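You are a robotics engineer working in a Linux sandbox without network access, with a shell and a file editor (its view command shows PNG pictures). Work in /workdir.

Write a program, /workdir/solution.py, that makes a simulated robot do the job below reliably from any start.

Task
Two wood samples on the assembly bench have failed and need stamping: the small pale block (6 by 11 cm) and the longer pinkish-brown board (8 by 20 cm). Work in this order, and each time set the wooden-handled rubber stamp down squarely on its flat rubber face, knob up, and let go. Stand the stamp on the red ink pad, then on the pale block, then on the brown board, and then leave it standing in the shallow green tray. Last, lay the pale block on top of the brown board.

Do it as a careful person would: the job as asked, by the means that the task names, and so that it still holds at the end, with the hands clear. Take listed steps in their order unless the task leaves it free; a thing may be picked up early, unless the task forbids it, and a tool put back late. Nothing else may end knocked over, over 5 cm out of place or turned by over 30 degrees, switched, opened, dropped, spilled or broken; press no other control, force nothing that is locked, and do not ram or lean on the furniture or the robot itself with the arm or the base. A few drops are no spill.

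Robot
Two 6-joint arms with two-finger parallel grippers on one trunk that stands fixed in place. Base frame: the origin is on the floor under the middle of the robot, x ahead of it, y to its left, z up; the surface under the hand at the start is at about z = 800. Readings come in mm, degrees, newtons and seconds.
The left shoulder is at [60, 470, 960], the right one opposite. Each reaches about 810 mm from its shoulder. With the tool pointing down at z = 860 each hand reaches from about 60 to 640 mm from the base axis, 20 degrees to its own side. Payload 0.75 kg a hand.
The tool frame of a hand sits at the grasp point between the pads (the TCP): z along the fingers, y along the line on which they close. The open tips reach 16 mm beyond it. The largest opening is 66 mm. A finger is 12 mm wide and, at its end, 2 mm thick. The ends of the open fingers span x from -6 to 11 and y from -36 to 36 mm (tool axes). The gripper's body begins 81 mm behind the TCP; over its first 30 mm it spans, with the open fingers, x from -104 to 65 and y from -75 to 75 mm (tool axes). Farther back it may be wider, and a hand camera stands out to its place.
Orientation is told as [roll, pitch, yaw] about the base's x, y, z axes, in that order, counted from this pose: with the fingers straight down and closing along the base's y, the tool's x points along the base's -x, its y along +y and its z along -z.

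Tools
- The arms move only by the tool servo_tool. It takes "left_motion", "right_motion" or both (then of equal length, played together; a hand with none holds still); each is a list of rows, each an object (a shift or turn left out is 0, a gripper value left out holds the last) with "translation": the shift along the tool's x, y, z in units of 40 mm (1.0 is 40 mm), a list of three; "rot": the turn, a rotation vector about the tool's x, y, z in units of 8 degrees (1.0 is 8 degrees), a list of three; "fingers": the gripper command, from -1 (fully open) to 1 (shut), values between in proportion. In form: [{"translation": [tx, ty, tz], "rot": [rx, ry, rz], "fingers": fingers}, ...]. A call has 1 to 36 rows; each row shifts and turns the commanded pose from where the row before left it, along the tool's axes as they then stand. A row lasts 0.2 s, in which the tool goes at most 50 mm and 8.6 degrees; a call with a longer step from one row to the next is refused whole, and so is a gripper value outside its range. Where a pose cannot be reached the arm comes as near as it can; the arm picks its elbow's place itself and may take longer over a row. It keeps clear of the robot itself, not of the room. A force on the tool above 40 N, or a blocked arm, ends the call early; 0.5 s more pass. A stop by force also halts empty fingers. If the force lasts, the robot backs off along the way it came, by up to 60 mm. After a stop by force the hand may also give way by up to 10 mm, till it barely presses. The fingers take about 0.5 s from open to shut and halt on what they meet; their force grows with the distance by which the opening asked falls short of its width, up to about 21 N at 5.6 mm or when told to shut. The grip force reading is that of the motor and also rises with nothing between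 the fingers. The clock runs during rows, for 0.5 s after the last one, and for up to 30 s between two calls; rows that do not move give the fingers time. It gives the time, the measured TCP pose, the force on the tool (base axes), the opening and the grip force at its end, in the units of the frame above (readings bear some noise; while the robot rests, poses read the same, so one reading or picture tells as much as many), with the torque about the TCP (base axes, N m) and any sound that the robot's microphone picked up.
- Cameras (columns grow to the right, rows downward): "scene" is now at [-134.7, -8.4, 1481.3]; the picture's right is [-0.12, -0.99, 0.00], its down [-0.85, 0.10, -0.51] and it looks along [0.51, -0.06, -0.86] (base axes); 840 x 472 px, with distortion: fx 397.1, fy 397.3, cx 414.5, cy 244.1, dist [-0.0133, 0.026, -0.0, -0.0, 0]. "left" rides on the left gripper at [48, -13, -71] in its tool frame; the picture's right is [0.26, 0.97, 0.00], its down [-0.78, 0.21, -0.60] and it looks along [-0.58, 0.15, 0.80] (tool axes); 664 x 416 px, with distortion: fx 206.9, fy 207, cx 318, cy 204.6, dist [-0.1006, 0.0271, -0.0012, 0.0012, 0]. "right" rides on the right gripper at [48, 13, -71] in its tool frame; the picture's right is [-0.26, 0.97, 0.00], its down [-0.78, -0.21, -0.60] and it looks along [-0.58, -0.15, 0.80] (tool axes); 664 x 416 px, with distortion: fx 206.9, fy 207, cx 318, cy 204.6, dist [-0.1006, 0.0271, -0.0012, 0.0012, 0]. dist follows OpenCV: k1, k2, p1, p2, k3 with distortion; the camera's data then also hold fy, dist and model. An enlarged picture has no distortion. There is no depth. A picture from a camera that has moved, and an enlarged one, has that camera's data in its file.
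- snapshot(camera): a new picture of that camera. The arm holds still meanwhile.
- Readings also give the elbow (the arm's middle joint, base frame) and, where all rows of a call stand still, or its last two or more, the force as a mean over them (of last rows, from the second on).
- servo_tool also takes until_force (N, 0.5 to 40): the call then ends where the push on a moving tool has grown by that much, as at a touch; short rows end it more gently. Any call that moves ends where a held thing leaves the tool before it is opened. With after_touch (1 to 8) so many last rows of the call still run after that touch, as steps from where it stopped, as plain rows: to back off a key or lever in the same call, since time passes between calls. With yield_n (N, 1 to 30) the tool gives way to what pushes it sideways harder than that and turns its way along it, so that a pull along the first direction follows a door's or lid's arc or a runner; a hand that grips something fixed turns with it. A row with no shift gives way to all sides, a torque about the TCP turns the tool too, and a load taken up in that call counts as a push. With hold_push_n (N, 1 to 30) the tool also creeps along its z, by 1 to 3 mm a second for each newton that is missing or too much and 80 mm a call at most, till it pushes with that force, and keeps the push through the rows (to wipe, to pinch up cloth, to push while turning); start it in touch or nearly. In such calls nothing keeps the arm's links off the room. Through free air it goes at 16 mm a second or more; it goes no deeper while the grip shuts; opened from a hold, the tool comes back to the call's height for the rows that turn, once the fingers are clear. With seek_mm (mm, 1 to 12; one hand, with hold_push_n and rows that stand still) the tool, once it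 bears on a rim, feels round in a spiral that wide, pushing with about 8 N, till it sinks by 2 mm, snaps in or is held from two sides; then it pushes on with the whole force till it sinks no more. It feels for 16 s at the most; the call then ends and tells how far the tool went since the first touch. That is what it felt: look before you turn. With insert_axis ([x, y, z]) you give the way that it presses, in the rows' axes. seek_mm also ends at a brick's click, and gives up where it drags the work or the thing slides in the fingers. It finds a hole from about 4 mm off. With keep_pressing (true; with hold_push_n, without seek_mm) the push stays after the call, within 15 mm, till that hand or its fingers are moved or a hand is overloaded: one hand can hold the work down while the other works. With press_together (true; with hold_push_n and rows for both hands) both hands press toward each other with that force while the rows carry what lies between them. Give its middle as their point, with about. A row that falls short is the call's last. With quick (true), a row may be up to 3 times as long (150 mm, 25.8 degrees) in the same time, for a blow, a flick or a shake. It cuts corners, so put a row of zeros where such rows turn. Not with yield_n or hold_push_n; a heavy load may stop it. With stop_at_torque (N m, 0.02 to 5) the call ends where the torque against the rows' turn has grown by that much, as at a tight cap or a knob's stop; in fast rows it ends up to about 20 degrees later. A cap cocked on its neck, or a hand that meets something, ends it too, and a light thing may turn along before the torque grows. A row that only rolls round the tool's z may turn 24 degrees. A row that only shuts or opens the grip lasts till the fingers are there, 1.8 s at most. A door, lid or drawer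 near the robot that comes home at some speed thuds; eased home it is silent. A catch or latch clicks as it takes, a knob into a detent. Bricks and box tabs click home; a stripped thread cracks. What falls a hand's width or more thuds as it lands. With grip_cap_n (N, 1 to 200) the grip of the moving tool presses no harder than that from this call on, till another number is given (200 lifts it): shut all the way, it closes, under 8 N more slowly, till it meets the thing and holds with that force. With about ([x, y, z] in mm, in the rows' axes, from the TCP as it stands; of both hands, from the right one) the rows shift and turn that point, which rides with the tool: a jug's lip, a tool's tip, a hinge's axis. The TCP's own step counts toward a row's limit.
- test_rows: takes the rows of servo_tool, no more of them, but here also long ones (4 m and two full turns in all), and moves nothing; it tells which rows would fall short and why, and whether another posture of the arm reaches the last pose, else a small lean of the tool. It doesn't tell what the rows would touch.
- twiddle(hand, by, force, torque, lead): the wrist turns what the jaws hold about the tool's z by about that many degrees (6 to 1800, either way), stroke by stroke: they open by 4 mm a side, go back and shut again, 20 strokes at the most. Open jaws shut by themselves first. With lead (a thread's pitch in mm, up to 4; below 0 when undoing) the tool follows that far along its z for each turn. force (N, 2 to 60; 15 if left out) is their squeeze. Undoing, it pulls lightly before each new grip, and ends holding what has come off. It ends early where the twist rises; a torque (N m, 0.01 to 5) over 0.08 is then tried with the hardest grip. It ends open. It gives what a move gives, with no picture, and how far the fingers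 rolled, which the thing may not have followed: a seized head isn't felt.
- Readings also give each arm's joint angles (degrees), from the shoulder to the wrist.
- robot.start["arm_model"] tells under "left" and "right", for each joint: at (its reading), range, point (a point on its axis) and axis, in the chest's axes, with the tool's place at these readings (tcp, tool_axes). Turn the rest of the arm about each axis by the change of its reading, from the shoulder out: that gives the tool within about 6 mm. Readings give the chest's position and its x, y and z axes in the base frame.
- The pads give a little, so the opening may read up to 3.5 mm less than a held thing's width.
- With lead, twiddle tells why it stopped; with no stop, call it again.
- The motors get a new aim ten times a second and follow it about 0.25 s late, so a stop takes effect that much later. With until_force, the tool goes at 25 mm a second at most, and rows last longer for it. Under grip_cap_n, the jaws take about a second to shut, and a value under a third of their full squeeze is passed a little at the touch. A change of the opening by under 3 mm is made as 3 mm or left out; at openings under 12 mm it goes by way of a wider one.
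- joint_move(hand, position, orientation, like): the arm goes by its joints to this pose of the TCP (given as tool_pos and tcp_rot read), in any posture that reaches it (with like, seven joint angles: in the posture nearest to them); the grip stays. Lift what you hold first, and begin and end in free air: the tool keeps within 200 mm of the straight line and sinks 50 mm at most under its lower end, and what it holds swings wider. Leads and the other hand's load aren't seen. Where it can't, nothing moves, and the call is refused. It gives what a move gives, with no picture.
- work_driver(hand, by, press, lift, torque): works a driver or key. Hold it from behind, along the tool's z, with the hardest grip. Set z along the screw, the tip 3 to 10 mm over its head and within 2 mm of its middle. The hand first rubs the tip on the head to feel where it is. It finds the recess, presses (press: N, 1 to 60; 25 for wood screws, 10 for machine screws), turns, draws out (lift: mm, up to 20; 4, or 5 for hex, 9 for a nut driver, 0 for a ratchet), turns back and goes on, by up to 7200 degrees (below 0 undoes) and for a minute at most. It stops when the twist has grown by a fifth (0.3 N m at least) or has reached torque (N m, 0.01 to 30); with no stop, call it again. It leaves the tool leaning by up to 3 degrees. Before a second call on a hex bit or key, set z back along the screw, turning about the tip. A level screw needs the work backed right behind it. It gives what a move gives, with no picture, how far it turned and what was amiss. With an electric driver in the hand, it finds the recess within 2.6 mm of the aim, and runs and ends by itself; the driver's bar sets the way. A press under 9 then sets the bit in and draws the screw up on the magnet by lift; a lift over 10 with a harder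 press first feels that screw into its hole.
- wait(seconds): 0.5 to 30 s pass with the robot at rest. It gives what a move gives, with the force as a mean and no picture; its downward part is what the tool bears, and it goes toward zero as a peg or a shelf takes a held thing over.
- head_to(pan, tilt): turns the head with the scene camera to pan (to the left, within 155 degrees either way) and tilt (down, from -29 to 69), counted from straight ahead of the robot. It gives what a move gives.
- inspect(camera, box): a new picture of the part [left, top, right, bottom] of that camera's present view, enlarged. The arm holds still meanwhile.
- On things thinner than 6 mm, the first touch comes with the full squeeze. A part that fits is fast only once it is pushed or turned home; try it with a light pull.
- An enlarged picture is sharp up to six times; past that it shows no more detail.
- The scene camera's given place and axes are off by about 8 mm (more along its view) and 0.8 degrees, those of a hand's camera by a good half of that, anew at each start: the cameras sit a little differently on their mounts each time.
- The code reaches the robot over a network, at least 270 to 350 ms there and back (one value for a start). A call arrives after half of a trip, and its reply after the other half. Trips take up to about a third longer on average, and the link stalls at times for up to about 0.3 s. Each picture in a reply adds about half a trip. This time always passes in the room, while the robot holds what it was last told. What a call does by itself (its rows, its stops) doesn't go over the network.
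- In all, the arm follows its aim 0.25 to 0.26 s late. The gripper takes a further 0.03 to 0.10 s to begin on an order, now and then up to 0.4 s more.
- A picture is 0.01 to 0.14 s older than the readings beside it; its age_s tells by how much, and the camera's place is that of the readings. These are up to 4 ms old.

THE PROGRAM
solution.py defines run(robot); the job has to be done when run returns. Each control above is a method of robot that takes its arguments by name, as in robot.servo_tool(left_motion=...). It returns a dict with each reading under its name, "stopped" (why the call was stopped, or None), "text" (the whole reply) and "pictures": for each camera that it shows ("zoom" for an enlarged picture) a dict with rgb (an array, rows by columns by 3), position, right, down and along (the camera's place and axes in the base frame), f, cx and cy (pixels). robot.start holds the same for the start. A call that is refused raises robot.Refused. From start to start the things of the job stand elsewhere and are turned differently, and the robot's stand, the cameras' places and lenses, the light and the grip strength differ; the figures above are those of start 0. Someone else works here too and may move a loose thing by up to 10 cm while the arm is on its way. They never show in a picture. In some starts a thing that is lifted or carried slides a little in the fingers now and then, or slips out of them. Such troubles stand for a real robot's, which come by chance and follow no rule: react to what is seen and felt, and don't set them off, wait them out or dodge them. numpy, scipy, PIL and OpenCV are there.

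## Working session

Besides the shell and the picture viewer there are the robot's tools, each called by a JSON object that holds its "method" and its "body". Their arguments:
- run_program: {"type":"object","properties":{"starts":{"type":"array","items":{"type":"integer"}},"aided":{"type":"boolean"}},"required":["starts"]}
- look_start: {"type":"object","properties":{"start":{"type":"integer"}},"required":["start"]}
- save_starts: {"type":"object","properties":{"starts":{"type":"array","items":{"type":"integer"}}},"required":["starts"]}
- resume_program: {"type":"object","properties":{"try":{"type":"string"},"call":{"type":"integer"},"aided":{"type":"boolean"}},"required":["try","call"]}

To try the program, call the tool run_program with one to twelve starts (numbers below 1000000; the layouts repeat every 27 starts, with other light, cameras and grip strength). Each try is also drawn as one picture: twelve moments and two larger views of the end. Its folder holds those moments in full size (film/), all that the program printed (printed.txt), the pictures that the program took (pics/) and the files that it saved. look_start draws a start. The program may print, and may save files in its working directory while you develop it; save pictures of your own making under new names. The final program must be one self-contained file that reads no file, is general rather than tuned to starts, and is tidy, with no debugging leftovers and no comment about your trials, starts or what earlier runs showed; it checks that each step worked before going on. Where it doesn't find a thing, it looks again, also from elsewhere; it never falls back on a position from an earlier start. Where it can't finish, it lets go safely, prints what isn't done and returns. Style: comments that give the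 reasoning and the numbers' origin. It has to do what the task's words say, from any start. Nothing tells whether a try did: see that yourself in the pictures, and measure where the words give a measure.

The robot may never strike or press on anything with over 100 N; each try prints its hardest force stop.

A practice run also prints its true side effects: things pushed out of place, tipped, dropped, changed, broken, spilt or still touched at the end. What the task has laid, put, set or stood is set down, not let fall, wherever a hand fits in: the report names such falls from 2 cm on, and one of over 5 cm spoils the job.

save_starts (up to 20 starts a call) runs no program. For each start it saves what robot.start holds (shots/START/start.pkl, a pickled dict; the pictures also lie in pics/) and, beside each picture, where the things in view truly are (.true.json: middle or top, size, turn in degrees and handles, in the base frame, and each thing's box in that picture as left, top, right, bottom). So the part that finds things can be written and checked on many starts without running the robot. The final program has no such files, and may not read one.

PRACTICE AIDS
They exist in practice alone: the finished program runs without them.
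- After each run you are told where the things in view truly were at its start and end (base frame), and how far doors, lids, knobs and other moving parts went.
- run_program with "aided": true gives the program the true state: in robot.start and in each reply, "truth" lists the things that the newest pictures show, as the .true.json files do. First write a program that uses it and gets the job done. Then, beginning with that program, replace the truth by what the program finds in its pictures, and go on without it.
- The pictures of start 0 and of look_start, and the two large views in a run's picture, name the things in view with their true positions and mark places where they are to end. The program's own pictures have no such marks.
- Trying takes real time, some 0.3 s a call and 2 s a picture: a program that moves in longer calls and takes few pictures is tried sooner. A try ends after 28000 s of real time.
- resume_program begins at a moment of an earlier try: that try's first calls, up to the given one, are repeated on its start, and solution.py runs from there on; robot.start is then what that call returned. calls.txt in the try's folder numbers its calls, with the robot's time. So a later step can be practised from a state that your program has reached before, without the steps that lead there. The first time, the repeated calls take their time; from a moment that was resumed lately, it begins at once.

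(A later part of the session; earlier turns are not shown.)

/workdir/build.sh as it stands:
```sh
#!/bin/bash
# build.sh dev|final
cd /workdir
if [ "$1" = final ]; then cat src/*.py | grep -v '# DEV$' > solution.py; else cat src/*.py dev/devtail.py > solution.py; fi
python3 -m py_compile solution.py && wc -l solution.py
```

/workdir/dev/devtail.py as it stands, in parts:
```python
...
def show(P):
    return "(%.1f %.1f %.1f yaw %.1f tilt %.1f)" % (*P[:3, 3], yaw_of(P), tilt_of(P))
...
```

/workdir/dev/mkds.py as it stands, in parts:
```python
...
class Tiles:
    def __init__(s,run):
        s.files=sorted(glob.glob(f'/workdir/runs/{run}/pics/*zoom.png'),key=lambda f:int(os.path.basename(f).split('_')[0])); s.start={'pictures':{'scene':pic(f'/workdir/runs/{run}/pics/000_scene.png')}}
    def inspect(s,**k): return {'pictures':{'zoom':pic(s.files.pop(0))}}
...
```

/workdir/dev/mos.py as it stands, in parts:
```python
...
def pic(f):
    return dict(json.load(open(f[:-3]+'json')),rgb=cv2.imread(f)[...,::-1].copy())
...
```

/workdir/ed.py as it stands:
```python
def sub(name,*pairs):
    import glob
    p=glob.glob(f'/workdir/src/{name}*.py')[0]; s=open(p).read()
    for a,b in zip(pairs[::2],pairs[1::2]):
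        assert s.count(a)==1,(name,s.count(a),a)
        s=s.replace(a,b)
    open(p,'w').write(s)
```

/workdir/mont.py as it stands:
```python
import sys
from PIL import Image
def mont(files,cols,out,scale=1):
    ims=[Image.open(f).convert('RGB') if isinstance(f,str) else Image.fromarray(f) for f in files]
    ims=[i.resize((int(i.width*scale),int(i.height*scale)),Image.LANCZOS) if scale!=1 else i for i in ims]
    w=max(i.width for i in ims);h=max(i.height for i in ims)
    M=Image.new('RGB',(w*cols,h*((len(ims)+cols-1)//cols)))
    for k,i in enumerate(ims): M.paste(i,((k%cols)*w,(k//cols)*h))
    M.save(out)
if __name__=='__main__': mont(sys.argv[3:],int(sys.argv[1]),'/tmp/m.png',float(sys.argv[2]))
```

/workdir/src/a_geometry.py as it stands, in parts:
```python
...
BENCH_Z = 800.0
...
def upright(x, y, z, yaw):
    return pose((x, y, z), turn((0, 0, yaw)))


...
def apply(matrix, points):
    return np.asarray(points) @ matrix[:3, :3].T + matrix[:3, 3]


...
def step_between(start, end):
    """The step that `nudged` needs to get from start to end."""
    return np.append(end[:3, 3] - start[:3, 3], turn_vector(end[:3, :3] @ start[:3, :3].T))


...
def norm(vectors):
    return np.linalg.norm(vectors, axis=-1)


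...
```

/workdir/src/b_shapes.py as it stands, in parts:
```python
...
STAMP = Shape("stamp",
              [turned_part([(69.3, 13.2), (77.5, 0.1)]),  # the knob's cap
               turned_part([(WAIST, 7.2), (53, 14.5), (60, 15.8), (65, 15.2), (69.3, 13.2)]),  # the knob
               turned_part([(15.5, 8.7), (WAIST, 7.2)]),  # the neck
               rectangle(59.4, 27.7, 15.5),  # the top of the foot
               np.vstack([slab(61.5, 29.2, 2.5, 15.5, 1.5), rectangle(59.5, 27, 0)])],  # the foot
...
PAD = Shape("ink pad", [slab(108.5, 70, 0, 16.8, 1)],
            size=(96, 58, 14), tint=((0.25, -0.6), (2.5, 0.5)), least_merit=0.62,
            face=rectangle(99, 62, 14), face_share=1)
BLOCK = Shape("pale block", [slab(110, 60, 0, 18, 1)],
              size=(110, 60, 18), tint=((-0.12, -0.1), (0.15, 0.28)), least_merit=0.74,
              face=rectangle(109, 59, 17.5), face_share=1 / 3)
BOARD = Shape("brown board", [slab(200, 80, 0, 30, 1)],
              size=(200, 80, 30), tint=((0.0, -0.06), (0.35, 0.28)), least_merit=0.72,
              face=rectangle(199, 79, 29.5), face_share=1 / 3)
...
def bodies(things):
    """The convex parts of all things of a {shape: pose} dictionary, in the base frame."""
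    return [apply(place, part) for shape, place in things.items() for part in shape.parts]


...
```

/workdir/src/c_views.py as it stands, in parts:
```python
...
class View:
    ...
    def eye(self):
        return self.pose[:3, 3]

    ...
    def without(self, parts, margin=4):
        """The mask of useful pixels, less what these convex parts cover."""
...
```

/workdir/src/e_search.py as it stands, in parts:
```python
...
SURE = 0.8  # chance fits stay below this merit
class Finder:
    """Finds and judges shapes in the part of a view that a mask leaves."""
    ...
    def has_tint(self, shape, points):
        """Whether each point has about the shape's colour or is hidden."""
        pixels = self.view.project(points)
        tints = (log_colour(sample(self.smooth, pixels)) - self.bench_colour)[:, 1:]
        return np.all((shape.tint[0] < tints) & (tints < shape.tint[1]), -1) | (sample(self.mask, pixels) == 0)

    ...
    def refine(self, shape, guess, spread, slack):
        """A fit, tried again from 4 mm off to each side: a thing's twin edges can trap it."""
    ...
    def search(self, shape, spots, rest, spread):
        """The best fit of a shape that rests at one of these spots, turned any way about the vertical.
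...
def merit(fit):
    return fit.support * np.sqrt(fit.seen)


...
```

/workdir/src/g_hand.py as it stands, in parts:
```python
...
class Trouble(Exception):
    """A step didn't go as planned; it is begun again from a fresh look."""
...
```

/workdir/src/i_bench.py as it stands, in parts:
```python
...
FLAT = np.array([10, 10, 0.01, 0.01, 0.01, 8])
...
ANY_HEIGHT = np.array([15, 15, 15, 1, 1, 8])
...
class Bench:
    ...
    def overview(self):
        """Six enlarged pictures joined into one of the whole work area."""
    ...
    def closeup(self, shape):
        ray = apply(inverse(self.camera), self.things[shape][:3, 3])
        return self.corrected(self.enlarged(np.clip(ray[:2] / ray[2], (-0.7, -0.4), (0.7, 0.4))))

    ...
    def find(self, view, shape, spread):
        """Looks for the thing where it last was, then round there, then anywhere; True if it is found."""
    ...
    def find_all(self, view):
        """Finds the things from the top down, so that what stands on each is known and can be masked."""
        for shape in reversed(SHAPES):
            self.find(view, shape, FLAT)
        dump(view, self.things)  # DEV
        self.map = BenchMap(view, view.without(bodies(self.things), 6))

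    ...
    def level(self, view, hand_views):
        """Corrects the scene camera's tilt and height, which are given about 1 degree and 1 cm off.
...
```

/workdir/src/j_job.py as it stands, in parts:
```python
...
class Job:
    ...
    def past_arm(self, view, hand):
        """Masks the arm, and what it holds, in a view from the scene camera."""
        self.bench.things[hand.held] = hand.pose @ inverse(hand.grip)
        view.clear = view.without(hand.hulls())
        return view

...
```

```bash
cd /workdir/runs; grep -vE '^ +(move|lower|look|dump)' 015_start114/log.txt | sed -n '/plan stamp green/,$p' | cut -c1-170 | head -90
```

```text
plan stamp green tray right 0.6 (353.7 42.7 893.9 yaw -118.7 tilt 155.0) (404.3 -122.9 867.9 yaw -80.3 tilt 155.0)
  sight stamp [-0.1  0.6 -0.1 -0.4 -0.4 -0.3] 0.84 1.00
  sight stamp [-1.  -0.5  1.2  0.3  0.3 -0. ] 0.89 1.00
  grasp miss [ 1.5 -1.6 -2. ]
   FORCE [12.6, 22.0, -1.0]
  sight stamp [ 0.   0.  -0.   0.  -0.1 -0.2] 0.91 1.00
  grasp miss [2.6 0.2 1.8]
  width 29.6
  held stamp [ 2.1  0.9 -1.7 -0.9 -0.3 -0. ] 0.86 0.85 29.6
  check green tray [-3.7  4.4 -0.  -0.  -0.  -0.1] 0.81 0.91
survey green tray (404.4 -124.0 800.0 yaw 39.7 tilt 0.0) 0.85 0.89
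  check green tray [-3.7  4.4 -0.  -0.   0.  -0. ] 0.82 0.90
survey green tray (404.5 -123.9 800.0 yaw 39.7 tilt 0.0) 0.85 0.90
  check green tray [-3.7  4.4 -0.  -0.   0.  -0.1] 0.82 0.90
survey green tray (404.4 -123.9 800.0 yaw 39.7 tilt 0.0) 0.87 0.89
TROUBLE the green tray keeps moving
  held stamp [ 0.1 -0.1 -0.4 -0.2  0.1 -0.1] 0.86 0.86 29.6
  held stamp [ 0.  -0.  -0.2 -0.2  0.1 -0. ] 0.87 0.86 29.6
  place miss [ 1.2 -1.6 -6.4  0.1 -0.3  0.2]
  gap -1.6919018588596373 [-0.2  0.3  1.7 -0.  -0.1 -0. ]
survey stamp (352.0 42.7 830.0 yaw -178.9 tilt 0.0) 0.93 1.00
survey pale block (319.2 274.9 800.0 yaw 71.3 tilt 0.0) 0.99 1.00
survey brown board (350.5 45.0 800.0 yaw -0.2 tilt 0.0) 0.98 1.00
survey ink pad (565.5 193.8 800.0 yaw 36.7 tilt 0.0) 0.97 1.00
survey green tray (404.5 -124.0 800.0 yaw 39.7 tilt 0.0) 0.84 1.00
room None -inf
plan stamp green tray right 1.7 (352.9 43.2 893.9 yaw -148.9 tilt 155.0) (404.8 -123.0 867.9 yaw -110.3 tilt 155.0)
   FORCE [10.8, 22.8, 2.1]
  sight stamp [-0.2  0.5  0.3 -0.  -0.2  3. ] 0.80 1.00
   FORCE [10.6, 23.3, -2.7]
  sight stamp [-1.   0.1  1.2  0.4 -0.2 -3.7] 0.90 1.00
  grasp miss [-0.8  0.7 -4. ]
  sight stamp [ 0.1  0.2 -0.2  0.2  0.  -0. ] 0.89 1.00
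  grasp miss [-1.1 -1.3 -1.1]
  sight stamp [-0.2 -1.6 -0.1 -1.2 -0.1  0.4] 0.85 1.00
  grasp miss [ 1.1 -1.9  0.3]
  sight stamp [ 0.3  1.1 -0.2  0.7  0.2 -2.2] 0.87 1.00
  grasp miss [-0.3 -0.9 -1.4]
  width 27.7
  held stamp [-0.2  0.5  1.6 -0.2 -0.6 -0.9] 0.83 0.80 27.7
  check green tray [ 0.3 -0.3 -0.  -0.  -0.  -0.4] 0.89 0.80
  held stamp [ 0.3  0.2 -0.2 -0.1 -0.1  1.6] 0.86 0.81 27.7
  held stamp [-0.3 -0.  -0.1 -0.   0.4  0.5] 0.84 0.81 27.7
  place miss [ -1.   -2.7 -11.5  -0.4  -0.   -0.3]
  gap 1.224834010792506 [-0.7 -0.6 -1.2 -0.1  0.1  0.3]
  check green tray [-1.   1.  -0.  -0.  -0.  -0.1] 0.91 0.62
survey stamp (405.9 -121.8 804.0 yaw -139.4 tilt 0.0) 0.91 1.00
survey pale block (319.2 274.9 800.0 yaw 71.3 tilt 0.0) 0.99 1.00
survey brown board (350.5 44.9 800.0 yaw -0.1 tilt 0.0) 0.98 1.00
survey ink pad (565.5 193.8 800.0 yaw 36.7 tilt 0.0) 0.98 1.00
survey green tray (404.6 -123.8 800.0 yaw 39.7 tilt 0.0) 0.88 1.00
room green tray 30.85586460759889
room None -inf
plan pale block brown board left 2.1 (318.8 273.6 820.7 yaw 71.3 tilt 170.0) (351.9 44.9 850.7 yaw 179.9 tilt 170.0)
  sight pale block [ 0.3 -0.3 -0.5 -0.2  0.1 -0. ] 0.98 1.00
  sight pale block [ 0.1  0.  -0.1 -0.3  0.1 -0.1] 0.99 0.92
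  grasp miss [ 0.5  0.  -0. ]
  width 59.1
  held pale block [ 0.3  1.   0.1 -0.4  0.1 -0.5] 0.98 0.75 59.1
  check brown board [-0.3  0.  -0.   0.   0.  -0.2] 0.97 0.46
  held pale block [ 0.1 -0.2 -5.  -0.8  2.6  0. ] 0.98 0.78 59.1
  held pale block [ 0.1 -0.2 -1.3  0.1 -1.6  0.3] 0.90 0.77 59.1
  place miss [  1.3   0.6 -10.5  -0.4   1.8  -0.1]
  gap 0.3694068487119466 [-0.5  1.2 -0.4  0.2  0.2  0.1]
  check brown board [-0.3 -0.1 -0.   0.   0.  -0.2] 0.95 0.44
survey stamp (405.9 -121.8 804.0 yaw -139.4 tilt 0.0) 0.91 1.00
survey pale block (350.5 43.2 830.0 yaw 180.0 tilt 0.0) 0.99 1.00
survey brown board (350.6 45.1 800.0 yaw -0.2 tilt 0.0) 0.98 1.00
survey ink pad (565.5 193.8 800.0 yaw 36.7 tilt 0.0) 0.97 1.00
survey green tray (404.6 -123.8 800.0 yaw 39.7 tilt 0.0) 0.83 1.00
room brown board 7.990947934476473
undone []
```

```bash
cd /workdir/runs && for s in 113 114 115 116 117 118 119 120; do echo == $s; grep -E '^(plan|TROUBLE|room (ink|pale|brown|green)|level|mount)|FORCE|gap|check' 015_start$s/log.txt | awk '/^plan/{printf "\nplan %s %s %s %s %s %s |",$2,$3,$4,$5,$6,$7; next} /check/{printf " chk %s/%s",$(NF-1),$NF; next} /gap/{printf " gap %.1f",$2; next} /^room/{printf " room %.1f",$NF; next} {printf " [%s]",$0}'; echo; done | cut -c1-260
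```

```text
== 113
 [mount left [-3.6 -1.9 -0.3 -0.2 -0.1  0.2] 1.0] [mount right [ 1.4 -4.6 -4.7  0.  -0.  -0.1] 1.0] [level 2 [ 0.   0.  -3.4 -0.8 -0.1  0. ] [np.float64(2.4152463561799777), np.float64(4.468275009477793)]]
plan stamp ink pad left 4.0 (419.7 | chk 0.97/0.70 gap 4.9 chk 0.97/0.42 room 11.1
plan stamp pale block left 3.6 (587.0 | [   FORCE [18.6, -16.7, -4.1]] chk 0.98/0.72 gap 2.0 chk 0.99/0.80 room 12.4
plan stamp brown board left 0.5 (291.8 | chk 0.99/0.68 gap 2.9 chk 0.99/0.68 room 23.3
plan stamp green tray right 0.4 (303.1 | chk 0.93/0.76 gap 2.2 chk 0.92/0.64 room 30.9
plan pale block brown board left 2.9 | chk 0.99/0.50 gap -0.2 chk 0.99/0.47 room 9.0
== 114
 [mount left [ 3.6 -2.8  2.8  0.  -0.   0. ] 1.0] [mount right [-0.5  0.4 -0.7 -0.1 -0.   0.1] 1.0] [level 2 [ 0.   0.  -3.6 -0.4  0.4 -0. ] [np.float64(4.100073050616629), np.float64(3.1748644460767537)]]
plan stamp ink pad left 0.5 (366.7 | chk 0.97/0.74 gap 1.0 chk 0.97/0.61 room 12.9
plan stamp pale block left 0.5 (568.3 | chk 0.99/0.58 gap 0.4 chk 1.00/0.40 room 12.7
plan stamp brown board left 0.4 (323.1 | chk 0.99/0.67 gap 0.9 chk 0.97/0.61 room 21.0
plan stamp green tray right 0.6 (353.7 | [   FORCE [12.6, 22.0, -1.0]] chk 0.81/0.91 chk 0.82/0.90 chk 0.82/0.90 [TROUBLE the green tray keeps moving] gap -1.7
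plan stamp green tray right 1.7 (352.9 | [   FORCE [10.8, 22.8, 2.1]] [   FORCE [10.6, 23.3, -2.7]] chk 0.89/0.80 gap 1.2 chk 0.91/0.62 room 30.9
plan pale block brown board left 2.1 | chk 0.97/0.46 gap 0.4 chk 0.95/0.44 room 8.0
== 115
 [mount left [-1.7  1.8  0.4  0.  -0.   0. ] 1.0] [mount right [-5.  -8.2 -0.6  0.1  0.  -0.2] 0.99] [level 2 [ 0.   0.  -5.5  0.1 -0.6 -0. ] [np.float64(4.017081763206647), np.float64(7.064269081997395)]]
plan stamp ink pad left 0.2 (421.4 | chk 0.97/0.85 gap 1.8 chk 0.98/0.72 room 13.7
plan stamp pale block left 0.2 (538.3 | chk 0.96/0.76 gap 0.3 chk 0.96/0.56 room 12.9
plan stamp brown board left 0.6 (258.2 | chk 0.98/0.72 gap -1.4 chk 0.98/0.68 room 23.3
plan stamp green tray left 4.5 (281.1 | [   FORCE [-22.6, 15.7, -2.5]] chk 0.93/0.61 gap 2.7 chk 0.91/0.48 [   FORCE [21.6, -14.1, -1.8]] room 30.4
plan pale block brown board left 2.0 | chk 0.97/0.46 gap -0.2 chk 0.93/0.35 room 9.0
== 116
 [mount left [-3.4 -3.  10.2 -0.  -0.   0.1] 1.0] [mount right [ 2.   3.1  0.9  0.   0.1 -0.1] 0.99] [level 2 [ 0.   0.   7.3 -0.8  0.1 -0. ] [np.float64(-8.864998737279848), np.float64(-5.771626269843637)]]
plan stamp ink pad left 4.8 (434.5 | [   FORCE [-21.0, 17.3, -2.1]] chk 0.98/0.54 [   FORCE [22.6, -20.2, -2.5]] gap 0.4 chk 0.96/0.35 room 12.6
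plan stamp pale block left 4.9 (598.9 | [   FORCE [-21.1, 14.7, 1.4]] [   FORCE [26.1, -17.2, -2.4]] chk 0.96/0.78 gap 0.1 chk 0.96/0.80 room 11.9
plan stamp brown board left 0.2 (426.9 | chk 0.90/0.69 gap 0.8 chk 0.90/0.68 room 25.0
plan stamp green tray right 0.6 (263.8 | [   FORCE [-20.4, -15.2, -2.0]] chk 0.91/0.72 [   FORCE [16.9, 14.0, 13.6]] gap 2.2 chk 0.90/0.64 room 30.4
plan pale block brown board left 1.9 | chk 0.85/0.47 gap 0.0 chk 0.85/0.45 room 9.3
== 117
 [mount left [-5.2  2.1 10.1 -0.1 -0.   0.3] 1.0] [mount right [-5.  -7.3  2.7  0.2 -0.  -0.3] 0.99] [level 2 [ 0.   0.  16.3  0.2  0.3  0. ] [np.float64(-16.28859616002876)]]
plan stamp ink pad left 1.5 (370.5 | chk 0.96/0.71 gap 1.3 chk 0.97/0.60 room 12.4
plan stamp pale block left 2.3 (620.1 | [   FORCE [21.4, -14.2, -3.2]] chk 0.93/0.41 gap 0.6 chk 0.93/0.24 room 12.9
plan stamp brown board left 0.4 (278.5 | chk 0.98/0.64 gap 0.2 chk 0.97/0.60 room 24.1
plan stamp green tray right 6.3 (353.9 | [   FORCE [-22.1, -16.4, -1.4]] chk 0.92/0.70 [   FORCE [-19.5, -16.2, 1.7]] gap 1.6 chk 0.91/0.62 room 30.3
plan pale block brown board left 2.2 | chk 0.97/0.49 gap 0.3 chk 0.98/0.48 room 9.3
== 118
 [mount left [ 0.1  2.2  2.6  0.1  0.  -0.1] 1.0] [mount right [-10.1   3.7  -1.    0.   -0.   -0.1] 1.0] [level 2 [ 0.   0.  -0.1 -0.4  0.2 -0. ] [np.float64(-2.0484759713468748), np.float64(2.3398196718799227)]]
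plan stamp ink pad left 3.5 (430.4 | chk 0.93/0.75 gap 1.6 chk 0.98/0.67 room 12.6
plan stamp pale block left 3.8 (610.9 | [   FORCE [21.8, -16.9, -4.2]] chk 0.94/0.72 gap 0.9 chk 0.98/0.84 room 13.9
plan stamp brown board left 0.4 (379.6 | chk 0.99/0.70 gap 1.3 chk 0.99/0.70 room 24.1
plan stamp green tray right 3.6 (327.7 | chk 0.94/0.60 gap 2.1 chk 0.92/0.44 room 30.8
plan pale block brown board left 1.9 | chk 0.99/0.54 gap 0.0 chk 0.98/0.50 room 8.9
== 119
 [mount left [-1.8  3.8  1.7 -0.1 -0.   0.1] 1.0] [mount right [ 2.1  2.1 -0.7 -0.2  0.   0.3] 1.0] [level 2 [ 0.   0.  -9.8 -0.1  0.3  0. ] [np.float64(9.794400240261666)]]
plan stamp ink pad left 0.8 (419.4 | chk 0.98/0.80 gap 1.0 chk 0.99/0.61 room 12.8
plan stamp pale block left 0.4 (569.6 | chk 0.97/0.75 gap 1.3 chk 0.97/0.79 room 12.5
plan stamp brown board left 0.2 (305.3 | chk 0.93/0.75 gap -1.4 chk 0.94/0.64 room 24.7
plan stamp green tray left 5.5 (317.6 | [   FORCE [-19.5, 18.4, -2.3]] chk 0.86/0.68 [   FORCE [-17.9, 19.6, 1.4]] gap 1.4 chk 0.90/0.53 [   FORCE [18.1, -17.5, -3.3]] room 30.6
plan pale block brown board left 1.8 | chk 0.89/0.47 gap -0.2 chk 0.91/0.45 room 8.6
== 120
 [mount left [-3.4 -1.2  1.2 -0.3  0.   0.5] 1.0] [mount right [-2.9  1.2  3.6  0.   0.1 -0.1] 1.0] [level 2 [ 0.   0.   0.5 -0.1  0.4 -0. ] [np.float64(-1.814118926003971), np.float64(0.7459761615735943)]]
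plan stamp ink pad left 5.5 (379.8 | [   FORCE [-25.3, 19.9, -2.1]] chk 0.98/0.54 [   FORCE [26.3, -21.0, -3.2]] [   FORCE [-23.0, 16.3, -0.1]] [   FORCE [-23.1, 18.1, -0.2]] gap 0.6 chk 0.97/0.36 [   FORCE [20.9, -15.3, -0.9]] room 12.3
plan stamp pale block left 5.7 (607.3 | [   FORCE [-23.5, 16.7, 1.0]] chk 0.98/0.72 gap 0.8 chk 0.99/0.80 room 13.0
plan stamp brown board left 4.8 (308.4 | [   FORCE [-10.0, 25.5, -1.1]] chk 0.87/0.41 [   FORCE [12.1, -28.1, -3.3]] [   FORCE [-9.3, 23.6, 0.3]] gap 1.3 chk 0.88/0.38 room 23.5
plan stamp green tray right 0.3 (355.4 | chk 0.92/0.84 gap 2.1 chk 0.93/0.69 room 31.3
plan pale block None left 0.8 (303.7 | gap -1.0
plan pale block brown board right 5.3 | [   FORCE [7.4, 25.8, -4.8]] chk 0.95/0.73 gap 0.0 chk 0.90/0.59 room 9.3
```

```bash
cd /workdir/runs && grep -nE 'dump|check|survey (green|pale)|^plan' 015_start114/log.txt | sed -n 30,75p | cut -c1-120; head -30 015_start117/log.txt | cut -c1-150; head -20 015_start119/log.txt | cut -c1-150;
```

```text
148:  dump 15
156:  check brown board [-0.2  0.1 -0.  -0.   0.  -0.1] 0.99 0.67
157:  dump 16
174:  check brown board [-0.2 -0.  -0.  -0.   0.  -0.1] 0.97 0.61
175:  dump 17
180:survey pale block (319.2 274.9 800.0 yaw 71.3 tilt 0.0) 0.99 1.00
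183:survey green tray (404.5 -123.9 800.0 yaw 39.7 tilt 0.0) 0.85 1.00
184:  dump 18
187:plan stamp green tray right 0.6 (353.7 42.7 893.9 yaw -118.7 tilt 155.0) (404.3 -122.9 867.9 yaw -80.3 tilt 155.0)
193:  dump 19
198:  dump 20
206:  dump 21
214:  check green tray [-3.7  4.4 -0.  -0.  -0.  -0.1] 0.81 0.91
215:  dump 22
217:survey green tray (404.4 -124.0 800.0 yaw 39.7 tilt 0.0) 0.85 0.89
219:  check green tray [-3.7  4.4 -0.  -0.   0.  -0. ] 0.82 0.90
220:  dump 23
222:survey green tray (404.5 -123.9 800.0 yaw 39.7 tilt 0.0) 0.85 0.90
224:  check green tray [-3.7  4.4 -0.  -0.   0.  -0.1] 0.82 0.90
225:  dump 24
227:survey green tray (404.4 -123.9 800.0 yaw 39.7 tilt 0.0) 0.87 0.89
251:survey pale block (319.2 274.9 800.0 yaw 71.3 tilt 0.0) 0.99 1.00
254:survey green tray (404.5 -124.0 800.0 yaw 39.7 tilt 0.0) 0.84 1.00
255:  dump 25
257:plan stamp green tray right 1.7 (352.9 43.2 893.9 yaw -148.9 tilt 155.0) (404.8 -123.0 867.9 yaw -110.3 tilt 155.0)
264:  dump 26
272:  dump 27
280:  dump 28
286:  dump 29
293:  dump 30
301:  check green tray [ 0.3 -0.3 -0.  -0.  -0.  -0.4] 0.89 0.80
302:  dump 31
319:  check green tray [-1.   1.  -0.  -0.  -0.  -0.1] 0.91 0.62
320:  dump 32
326:survey pale block (319.2 274.9 800.0 yaw 71.3 tilt 0.0) 0.99 1.00
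329:survey green tray (404.6 -123.8 800.0 yaw 39.7 tilt 0.0) 0.88 1.00
330:  dump 33
333:plan pale block brown board left 2.1 (318.8 273.6 820.7 yaw 71.3 tilt 170.0) (351.9 44.9 850.7 yaw 179.9 tilt 170.0)
339:  dump 34
343:  dump 35
360:  check brown board [-0.3  0.  -0.   0.   0.  -0.2] 0.97 0.46
361:  dump 36
364:  dump 37
382:  check brown board [-0.3 -0.1 -0.   0.   0.  -0.2] 0.95 0.44
383:  dump 38
389:survey pale block (350.5 43.2 830.0 yaw 180.0 tilt 0.0) 0.99 1.00
   move left 4 miss [ 0.6  0.9 -0.5  0.2  0.1  0.3] head [-1. -1.  1.  1.  1. -1.] sag [-0.1  0.2  0.  -0.2 -0.1  0.2]
   move right 12 miss [ 2.4 -0.7 -2.  -1.   0.2 -0.2] head [-1.  -1.   1.   0.1  1.  -1. ] sag [ 0.1  0.8 -0.2 -0.7  0.1  0.3]
   move right 5 miss [-0.3  2.6  0.8 -0.1  0.3  0.3] head [-1. -1. -0. -1.  1. -1.] sag [ 1.1  0.9 -0.4 -0.7  0.4  1. ]
mount left [-5.2  2.1 10.1 -0.1 -0.   0.3] 1.0
mount right [-5.  -7.3  2.7  0.2 -0.  -0.3] 0.99
survey stamp (364.6 196.9 800.0 yaw 152.3 tilt 0.0) 0.93 1.00
survey pale block (265.3 322.4 807.0 yaw -104.6 tilt 5.5) 0.71 1.00
survey brown board (345.2 102.8 800.0 yaw -179.6 tilt 0.0) 0.82 1.00
survey ink pad (608.6 212.5 800.0 yaw 85.3 tilt 0.0) 0.97 1.00
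survey green tray (560.9 5.5 800.0 yaw 18.8 tilt 0.0) 0.79 1.00
  dump 1
level 2 [ 0.   0.  16.3  0.2  0.3  0. ] [np.float64(-16.28859616002876)]
survey stamp (370.6 203.5 800.0 yaw 151.9 tilt 0.0) 0.96 1.00
survey pale block (275.1 335.9 800.0 yaw 77.5 tilt 0.0) 0.97 1.00
survey brown board (352.9 108.0 800.0 yaw -179.7 tilt 0.0) 0.99 1.00
survey ink pad (618.5 220.5 800.0 yaw 85.1 tilt 0.0) 0.97 1.00
survey green tray (571.2 8.1 800.0 yaw 18.8 tilt 0.0) 0.94 1.00
  dump 2
  look left True error [ 0.8 -1.1  1.7 -1.3  0.   3.1] q [ 23.8 -23.3 112.2  -0.   91.5  23.8]
  look right True error [ 5.  -1.8 -0.2 -0.2  1.4  2.8] q [57.1 42.1 39.6  0.  99.3 56.9]
room None -inf
plan stamp ink pad left 1.5 (370.5 203.4 864.0 yaw 61.9 tilt 145.0) (618.7 220.5 878.0 yaw 175.1 tilt 145.0)
   move left 12 miss [-2.2 -1.6  3.9 -0.3 -0.5 -0.5] head [ 1.  1. -1.  1. -1. -1.] sag [ 0.2 -0.5  0.   0.1  0.2  0. ]
   move left 7 miss [ 1.3  0.3 -1.3 -0.3 -0.2  0.2] head [ 1.   1.  -1.   1.   0.2 -1. ] sag [-0.  -0.4  0.2  0.4 -0.2 -0.4]
   move left 3 miss [ 0.7  1.1  0.9  0.1 -0.2  0.1] head [-1.  1.  1.  1. -1. -1.] sag [-0.2 -0.6  0.2  0.2 -0.2 -0.3]
  look left True error [ 2.1 -2.   2.  -0.4  1.1  3.2] q [  20.    18.6  101.7   35.1   71.9 -116.1]
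  sight stamp [-1.3 -0.5  0.3  0.1 -0.1 -0.4] 0.82 1.00
  dump 3
   move left 5 miss [-0.7 -1.4  0.  -0.2 -0.1 -0.3] head [ 1.  1.  1.  1. -1. -1.] sag [-0.  -0.6  0.2  0.4 -0.2 -0.7]
  look left True error [ 2.9 -2.   2.  -0.4  1.2  3.3] q [  24.7   22.   107.    39.    61.3 -119.3]
   move left 5 miss [-0.1  1.3  0.5 -0.   0.3  0.1] head [-1. -1.  1.  1.  1. -1.] sag [-0.5  0.2 -0.2  0.   0.3 -0.4]
   move right 12 miss [-0.8  4.1  0.5 -0.9  0.1 -0.2] head [-1.  -1.   1.  -0.1  1.  -1. ] sag [ 1.3  0.8 -0.8 -0.6  0.6  1.5]
   move right 6 miss [ 1.3  1.2 -0.4 -0.7 -0.1  0. ] head [-1. -1. -1. -1.  1. -1.] sag [ 2.6  1.  -0.8 -1.2  0.2  2.7]
mount left [-1.8  3.8  1.7 -0.1 -0.   0.1] 1.0
mount right [ 2.1  2.1 -0.7 -0.2  0.   0.3] 1.0
survey stamp (433.3 323.6 800.0 yaw 111.0 tilt 0.0) 0.90 1.00
survey pale block (304.0 394.8 812.7 yaw 2.6 tilt 1.0) 0.87 1.00
survey brown board (538.8 -479.2 800.0 yaw 89.7 tilt 0.0) 0.66 1.00
survey ink pad (259.1 392.2 800.0 yaw 179.8 tilt 0.0) 0.79 0.53
survey green tray (556.8 -25.5 800.0 yaw 60.3 tilt 0.0) 0.71 1.00
  dump 1
level 2 [ 0.   0.  -9.8 -0.1  0.3  0. ] [np.float64(9.794400240261666)]
survey stamp (419.0 316.3 800.0 yaw 111.2 tilt 0.0) 0.83 1.00
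survey pale block (300.5 393.4 800.0 yaw 2.3 tilt 0.0) 0.98 1.00
survey brown board (317.8 155.2 800.0 yaw 158.5 tilt 0.0) 0.95 1.00
survey ink pad (564.7 239.6 800.0 yaw 16.5 tilt 0.0) 0.98 1.00
survey green tray (546.5 -26.5 800.0 yaw 60.3 tilt 0.0) 0.84 1.00
  dump 2
  look left True error [ 5.7  4.2  1.1  1.3 -2.4  0.1] q [  1.1 -15.9 112.7  -0.1  83.5   1. ]
  look right True error [ 5.4 -1.9 -1.4 -0.9  1.1 -1.4] q [ 65.8  49.9  25.    0.1 106.   65.7]
```

View /workdir/runs/015_start114/d22.jpg

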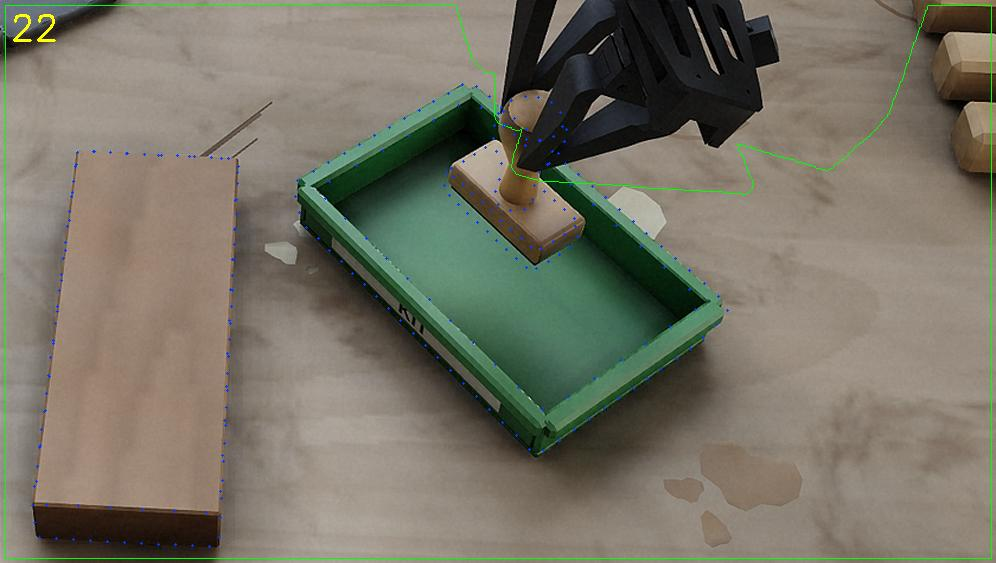

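View /workdir/runs/015_start119/d01.jpg

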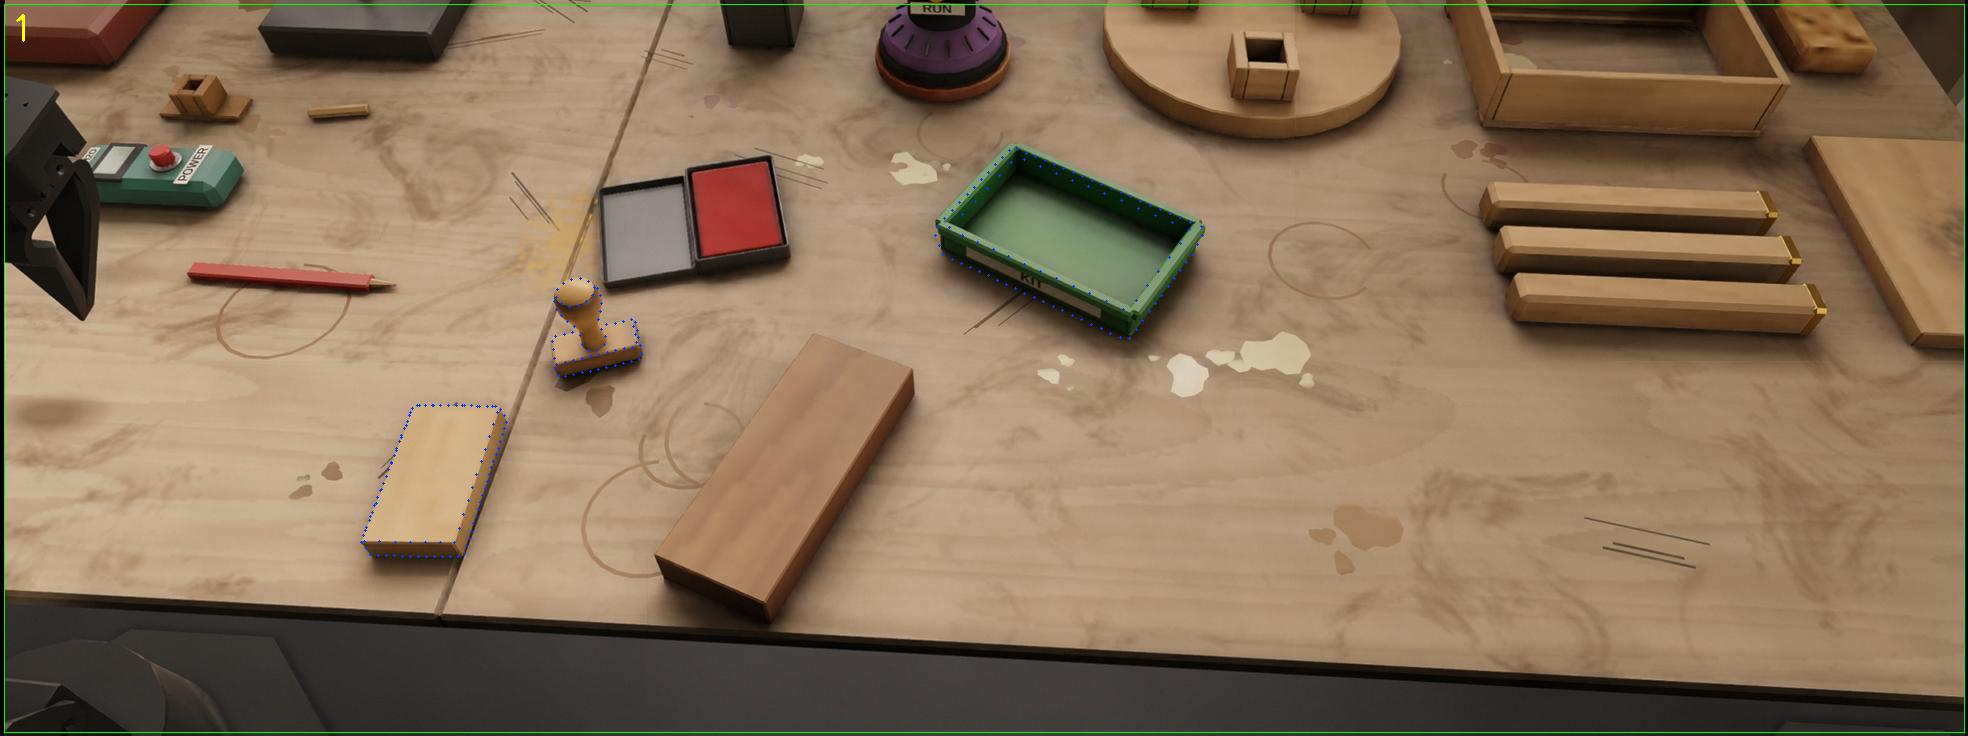

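```bash
cd /workdir/dev && ls ../runs/015_start119/pics | head -20; cat > /tmp/t1.py <<'E'
exec(open('/workdir/dev/mos.py').read())
def first(run):
    F=sorted([f for f in glob.glob(f'/workdir/runs/{run}/pics/*zoom.png')],key=lambda f:int(os.path.basename(f).split('_')[0]))
    b=Bench(None); it=iter(F[:6]); b.enlarged=lambda m:pic(next(it))
    return b,b.overview()
b,v=first('015_start119')
b.find(v,STAMP,FLAT); b.find(v,BLOCK,FLAT)
f=Finder(v,v.without(bodies(b.things)))
print(f.bench_colour)
for sh,P in ((BOARD,upright(327,159,800,158.5)),(PAD,upright(581,246,800,16.5))):
    r=f.refine(sh,P,FLAT,10); print(sh,show(r.pose),r.support,r.seen, f.has_tint(sh,apply(r.pose,sh.swatch)).mean())
of=Finder.fit
def fit(self,shape,guess,spread,slack):
    r=of(self,shape,guess,spread,slack); print('   ',show(guess),show(r.pose),round(r.support,2),round(r.seen,2)); return r
Finder.fit=fit
b.find(v,BOARD,FLAT); b.find(v,PAD,FLAT)
E
python3 /tmp/t1.py
```

```text
000_left.json
000_left.png
000_right.json
000_right.png
000_scene.json
000_scene.png
006_left.json
006_left.png
007_right.json
007_right.png
008_zoom.json
008_zoom.png
010_zoom.json
010_zoom.png
011_zoom.json
011_zoom.png
012_zoom.json
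012_zoom.png
013_zoom.json
013_zoom.png
survey stamp (433.3 323.6 800.0 yaw 111.0 tilt 0.0) 0.90 1.00
survey pale block (304.0 394.8 812.7 yaw 2.6 tilt 1.0) 0.87 1.00
[5.02 0.16 0.2 ]
brown board (331.8 159.2 800.0 yaw 158.5 tilt 0.0) 0.6083333333333333 1.0 1.0
ink pad (580.8 246.2 800.0 yaw 16.6 tilt 0.0) 0.5041666666666667 1.0 1.0
    (334.0 160.0 800.0 yaw 160.1 tilt 0.0) (331.9 159.3 800.0 yaw 158.6 tilt 0.0) 0.62 1.0
    (538.0 -480.0 800.0 yaw 93.4 tilt 0.0) (538.8 -481.4 800.0 yaw 89.6 tilt 0.0) 0.64 1.0
    (570.0 -480.0 800.0 yaw 90.7 tilt 0.0) (567.9 -479.3 800.0 yaw 89.7 tilt 0.0) 0.56 1.0
    (542.0 -464.0 800.0 yaw 85.4 tilt 0.0) (541.5 -467.1 800.0 yaw 87.6 tilt 0.0) 0.55 1.0
    (554.0 -460.0 800.0 yaw 101.4 tilt 0.0) (554.5 -460.2 800.0 yaw 100.1 tilt 0.0) 0.28 1.0
    (550.0 -484.0 800.0 yaw 77.4 tilt 0.0) (551.1 -484.9 800.0 yaw 79.4 tilt 0.0) 0.3 1.0
    (554.0 -472.0 800.0 yaw 77.4 tilt 0.0) (553.4 -474.0 800.0 yaw 79.0 tilt 0.0) 0.25 1.0
    (570.0 -476.0 800.0 yaw 106.8 tilt 0.0) (570.2 -476.3 800.0 yaw 107.1 tilt 0.0) 0.19 1.0
    (538.0 -484.0 800.0 yaw 69.4 tilt 0.0) (538.2 -484.1 800.0 yaw 68.8 tilt 0.0) 0.19 1.0
    (566.0 -468.0 800.0 yaw 66.7 tilt 0.0) (565.2 -470.3 800.0 yaw 67.2 tilt 0.0) 0.22 1.0
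    (562.0 -476.0 800.0 yaw 72.1 tilt 0.0) (562.3 -476.4 800.0 yaw 70.5 tilt 0.0) 0.22 1.0
    (554.0 -468.0 800.0 yaw 61.4 tilt 0.0) (554.6 -466.9 800.0 yaw 60.7 tilt 0.0) 0.2 1.0
    (538.8 -481.4 800.0 yaw 89.6 tilt 0.0) (538.8 -481.4 800.0 yaw 89.6 tilt 0.0) 0.64 1.0
    (538.8 -477.4 800.0 yaw 89.6 tilt 0.0) (538.8 -479.2 800.0 yaw 89.7 tilt 0.0) 0.66 1.0
    (538.8 -485.4 800.0 yaw 89.6 tilt 0.0) (538.8 -487.8 800.0 yaw 89.6 tilt 0.0) 0.65 1.0
    (534.8 -481.4 800.0 yaw 89.6 tilt 0.0) (538.8 -481.4 800.0 yaw 89.6 tilt 0.0) 0.64 1.0
    (542.8 -481.4 800.0 yaw 89.6 tilt 0.0) (543.5 -481.4 800.0 yaw 89.7 tilt 0.0) 0.65 1.0
survey brown board (538.8 -479.2 800.0 yaw 89.7 tilt 0.0) 0.66 1.00
    (582.0 244.0 800.0 yaw 13.4 tilt 0.0) (582.7 244.3 800.0 yaw 13.0 tilt 0.0) 0.54 1.0
    (578.0 248.0 800.0 yaw 31.3 tilt 0.0) (581.3 248.7 800.0 yaw 26.6 tilt 0.0) 0.37 1.0
    (578.0 236.0 800.0 yaw 13.4 tilt 0.0) (582.2 241.6 800.0 yaw 16.4 tilt 0.0) 0.5 1.0
    (586.0 248.0 800.0 yaw 179.0 tilt 0.0) (585.2 247.7 800.0 yaw -178.2 tilt 0.0) 0.3 1.0
    (758.0 -176.0 800.0 yaw 85.0 tilt 0.0) (756.3 -176.8 800.0 yaw 81.8 tilt 0.0) 0.19 1.0
    (582.0 236.0 800.0 yaw 179.0 tilt 0.0) (583.4 238.9 800.0 yaw -175.3 tilt 0.0) 0.32 1.0
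    (290.0 388.0 800.0 yaw 0.0 tilt 0.0) (292.7 392.1 800.0 yaw -0.2 tilt 0.0) 0.87 0.43
    (746.0 72.0 800.0 yaw 111.9 tilt 0.0) (746.3 71.5 800.0 yaw 107.5 tilt 0.0) 0.11 1.0
    (710.0 -136.0 800.0 yaw 67.1 tilt 0.0) (705.2 -132.3 800.0 yaw 67.0 tilt 0.0) 0.17 1.0
    (586.0 236.0 800.0 yaw 31.3 tilt 0.0) (587.0 238.5 800.0 yaw 31.7 tilt 0.0) 0.24 1.0
    (262.0 388.0 800.0 yaw 179.0 tilt 0.0) (259.1 392.2 800.0 yaw 179.8 tilt 0.0) 0.79 0.53
    (706.0 -144.0 800.0 yaw 71.6 tilt 0.0) (701.6 -141.0 800.0 yaw 69.6 tilt 0.0) 0.15 1.0
    (259.1 392.2 800.0 yaw 179.8 tilt 0.0) (259.1 392.2 800.0 yaw 179.8 tilt 0.0) 0.79 0.53
    (255.1 392.2 800.0 yaw 179.8 tilt 0.0) (254.7 392.2 800.0 yaw 179.8 tilt 0.0) 0.73 0.55
    (263.1 392.2 800.0 yaw 179.8 tilt 0.0) (263.7 392.2 800.0 yaw 179.8 tilt 0.0) 0.44 0.52
    (259.1 388.2 800.0 yaw 179.8 tilt 0.0) (259.1 389.3 800.0 yaw 179.8 tilt 0.0) 0.45 0.63
    (259.1 396.2 800.0 yaw 179.8 tilt 0.0) (259.1 395.6 800.0 yaw 179.7 tilt 0.0) 0.69 0.44
survey ink pad (259.1 392.2 800.0 yaw 179.8 tilt 0.0) 0.79 0.53
```

```bash
cd /workdir/dev && cat crop.py; cat >> /tmp/t1.py <<'E'
Finder.fit=of
f=Finder(v,v.clear)
for sh,P in ((BOARD,upright(327,159,800,158.5)),(PAD,upright(581,246,800,16.5))):
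    for sp in (FLAT,ANY_HEIGHT):
        r=f.refine(sh,P,sp,10); print(sh,show(r.pose),r.support,r.seen)
E
python3 /tmp/t1.py | tail -4; grep -A3 "^level" ../runs/015_start119/log.txt
```

```text
exec(open('/workdir/dev/common.py').read())
def mview(s,n):
    D=pickle.load(open(f'/tmp/ds/{s}.pkl','rb'))[n]; P=D['pose']
    v=View(dict(rgb=cv2.imread(f'/tmp/ds/{s}_{n:02d}.png')[...,::-1],position=P[:3,3],right=P[:3,0],down=P[:3,1],along=P[:3,2],f=1500.,cx=1230,cy=460))
    return v,{sh:upright(*D['things'][sh.name][:4]) for sh in SHAPES}
def crop(v,P,items=(),w=220,h=160,scale=1.5):
    c=np.int32(v.project(P[:3,3]+(0,0,15))); im=draw(v,items,scale); im=np.pad(im,((400,400),(400,400),(0,0)))
    return im[int((c[1]-h)*scale)+400:int((c[1]-h)*scale)+400+int(2*h*scale),int((c[0]-w)*scale)+400:int((c[0]-w)*scale)+400+int(2*w*scale)]
def sheet(ims,cols,f='/tmp/m.png'):
    ims=list(ims)+[np.zeros_like(ims[0])]*(-len(ims)%cols)
    cv2.imwrite(f,np.vstack([np.hstack(ims[i:i+cols]) for i in range(0,len(ims),cols)])[...,::-1])
def diag(v,shape,P,w=150,h=110,scale=2,mask=None):
    pts,dirs=outline(shape,apply(inverse(P),v.eye),200); pts=apply(P,pts); px=v.project(pts); n=v.normals(pts,dirs@P[:3,:3].T)
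    off,st=v.edges_near(px,n,3); ra=v.runs_across(px+off[:,None]*n,n)
    c=np.int32(v.project(P[:3,3]+(0,0,shape.corners[:,2].max()/2))); im=np.pad(v.rgb,((300,300),(300,300),(0,0)))[c[1]-h+300:c[1]+h+300,c[0]-w+300:c[0]+w+300]
    im=cv2.resize(im,None,fx=scale,fy=scale,interpolation=cv2.INTER_CUBIC)
    for u,o,s,r,k in zip(px,off,st,ra,n):
        col=(255,255,0) if s<=EDGE_STRENGTH else (255,0,0) if abs(o)>=1.5 else (255,0,255) if not r else (0,80,255)
        a=np.int32((u-c+(w,h)+.5)*scale); cv2.circle(im,tuple(a),1 if col[0]==0 else 2,col,-1)
    return im
brown board (331.8 159.2 800.0 yaw 158.5 tilt 0.0) 0.6083333333333333 1.0
brown board (319.0 155.5 815.4 yaw 158.7 tilt 0.9) 0.9375 1.0
ink pad (580.8 246.2 800.0 yaw 16.6 tilt 0.0) 0.5041666666666667 1.0
ink pad (562.9 239.0 818.9 yaw 16.5 tilt 0.1) 0.9833333333333333 1.0
level 2 [ 0.   0.  -9.8 -0.1  0.3  0. ] [np.float64(9.794400240261666)]
survey stamp (419.0 316.3 800.0 yaw 111.2 tilt 0.0) 0.83 1.00
survey pale block (300.5 393.4 800.0 yaw 2.3 tilt 0.0) 0.98 1.00
survey brown board (317.8 155.2 800.0 yaw 158.5 tilt 0.0) 0.95 1.00
```

```bash
cd /workdir && python3 - <<'E'
from ed import sub
sub('e_', """        sunk = apply(found.pose, shape.corners)[:, 2].min() < BENCH_Z - 10  # twice the cameras' error
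        return found._replace(support=0.0 if sunk else found.support * min(1, 0.4 + coloured))
""", """        return found._replace(support=found.support * min(1, 0.4 + coloured))
""",
'''def likeliest(usual, unusual):
    """The usual fit if it is sure, else the best of all; the unusual ones have 0.1 taken off."""
    if merit(usual) >= SURE:
        return usual
    return max([usual] + [fit._replace(support=fit.support - 0.1) for fit in unusual], key=merit)
''', '''def likeliest(shape, usual, unusual):
    """The usual fit if it is sure, else the best of all.

    The unusual ones are freer to follow chance edges, so they have 0.1 taken off, and they
    may not reach into the bench by more than twice the error of a height.
    """
    if merit(usual) >= SURE:
        return usual
    return max([usual] + [fit._replace(support=fit.support - 0.1) for fit in unusual
                          if apply(fit.pose, shape.corners)[:, 2].min() > BENCH_Z - 10], key=merit)
''')
sub('i_', "return likeliest(finder.refine(shape, guess, spread, slack),", "return likeliest(shape, finder.refine(shape, guess, spread, slack),",
"return likeliest(finder.search(shape, spots, np.eye(4), spread),", "return likeliest(shape, finder.search(shape, spots, np.eye(4), spread),",
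"    def find_all(self, view):", "    def find_all(self, view, spread=FLAT):",
"            self.find(view, shape, FLAT)\n", "            self.find(view, shape, spread)\n")
sub('j_', """        self.bench.find_all(view)
        self.bench.level(""", """        self.bench.find_all(view, ANY_HEIGHT)  # till the camera is corrected, things may seem to float
        self.bench.level(""",
'''        """Whether what shows of the target past the arm disagrees with where it was."""
        view, place = self.past_arm(self.bench.closeup(target), hand), self.bench.things[target]
        fit = self.bench.fit(view, target, place, FLAT / 10, 2)
''', '''        """Whether what shows of the target past the arm is elsewhere than before; its new place is noted."""
        bench = self.bench
        view, place = self.past_arm(bench.closeup(target), hand), bench.things[target]
        fit = bench.fit(view, target, place, FLAT / 10, 2)
''',
"""        return fit.seen > 0.15 and (fit.support < 0.6 or norm(step_between(place, fit.pose)) > 5)
""", """        if fit.seen < 0.15 or (fit.support > 0.6 and norm(step_between(place, fit.pose)) < 5):
            return False
        if not bench.find(self.past_arm(bench.overview(), hand), target, FLAT):
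            raise Trouble(f"the {target} isn't where it was")
        return norm(step_between(place, bench.things[target])) > 7  # a fit to a twin edge is off by less
""",
"""            if not bench.find(self.past_arm(bench.overview(), hand), target, FLAT):
                raise Trouble(f"the {target} isn't where it was")
            plan =""", "            plan =")
print('ok')
E
./build.sh dev; cat dev/common.py; ls runs | tail -40 | tr '\n' ' '
```

```text
ok
1499 solution.py
import glob,pickle,time,sys,json,os
sys.path.insert(0,'/workdir')
from mont import mont
for f in sorted(glob.glob('/workdir/src/*.py')): exec(compile(open(f).read(),f,'exec'))
np.set_printoptions(precision=2,suppress=True,linewidth=160)
def draw(view,items,scale=1,im=None):
    im=cv2.resize(view.rgb,None,fx=scale,fy=scale,interpolation=cv2.INTER_CUBIC) if im is None else im
    for shape,P in items:
        pts,_=outline(shape,apply(inverse(P),view.eye),160)
        for u in view.project(apply(P,pts)): cv2.circle(im,tuple(np.int32((u+.5)*scale)),1,(0,60,255),-1)
    return im
def toolpose(r,h): return pose(r[h+'_tool_pos'],Rotation.from_euler('xyz',r[h+'_tcp_rot'],degrees=True).as_matrix()@DOWN)
SH={'rubber stamp':STAMP,'ink pad':PAD,'ash test piece':BLOCK,'walnut sample board':BOARD,'kit tray':TRAY}
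def truth(things):
    T={}
    for t in things:
        if t['name'] in SH and ('top' in t or t['name']!='ink pad') and ('centre' in t or 'top' in t):
            p=t.get('centre',t.get('top')); T[SH[t['name']]]=upright(p[0],p[1],800,t['yaw'])
    return T
def layout(s): return truth([t for k in (s%27,s%27+27) for f in glob.glob(f'/workdir/shots/{k}/pics/*.true.json') for t in json.load(open(f))['things']])
def log(*a): print(*a)
class FakeRobot:
    def __init__(s,start): s.start=start
def show(P): return "(%.1f %.1f %.1f yaw %.1f tilt %.1f)" % (*P[:3, 3], yaw_of(P), tilt_of(P))
def dump(*a): pass
005_start1 005_start12 005_start19 005_start22 005_start8 006_start7 007_start16 007_start7 008_start16 008_start7 009_start6 010_start6 011_start100 011_start101 011_start102 011_start103 011_start104 011_start105 011_start106 011_start107 012_start106 012_start107 012_start127 012_start128 013_start108 013_start109 013_start110 013_start111 014_start108 014_start110 014_start111 014_start112 015_start113 015_start114 015_start115 015_start116 015_start117 015_start118 015_start119 015_start120 
```

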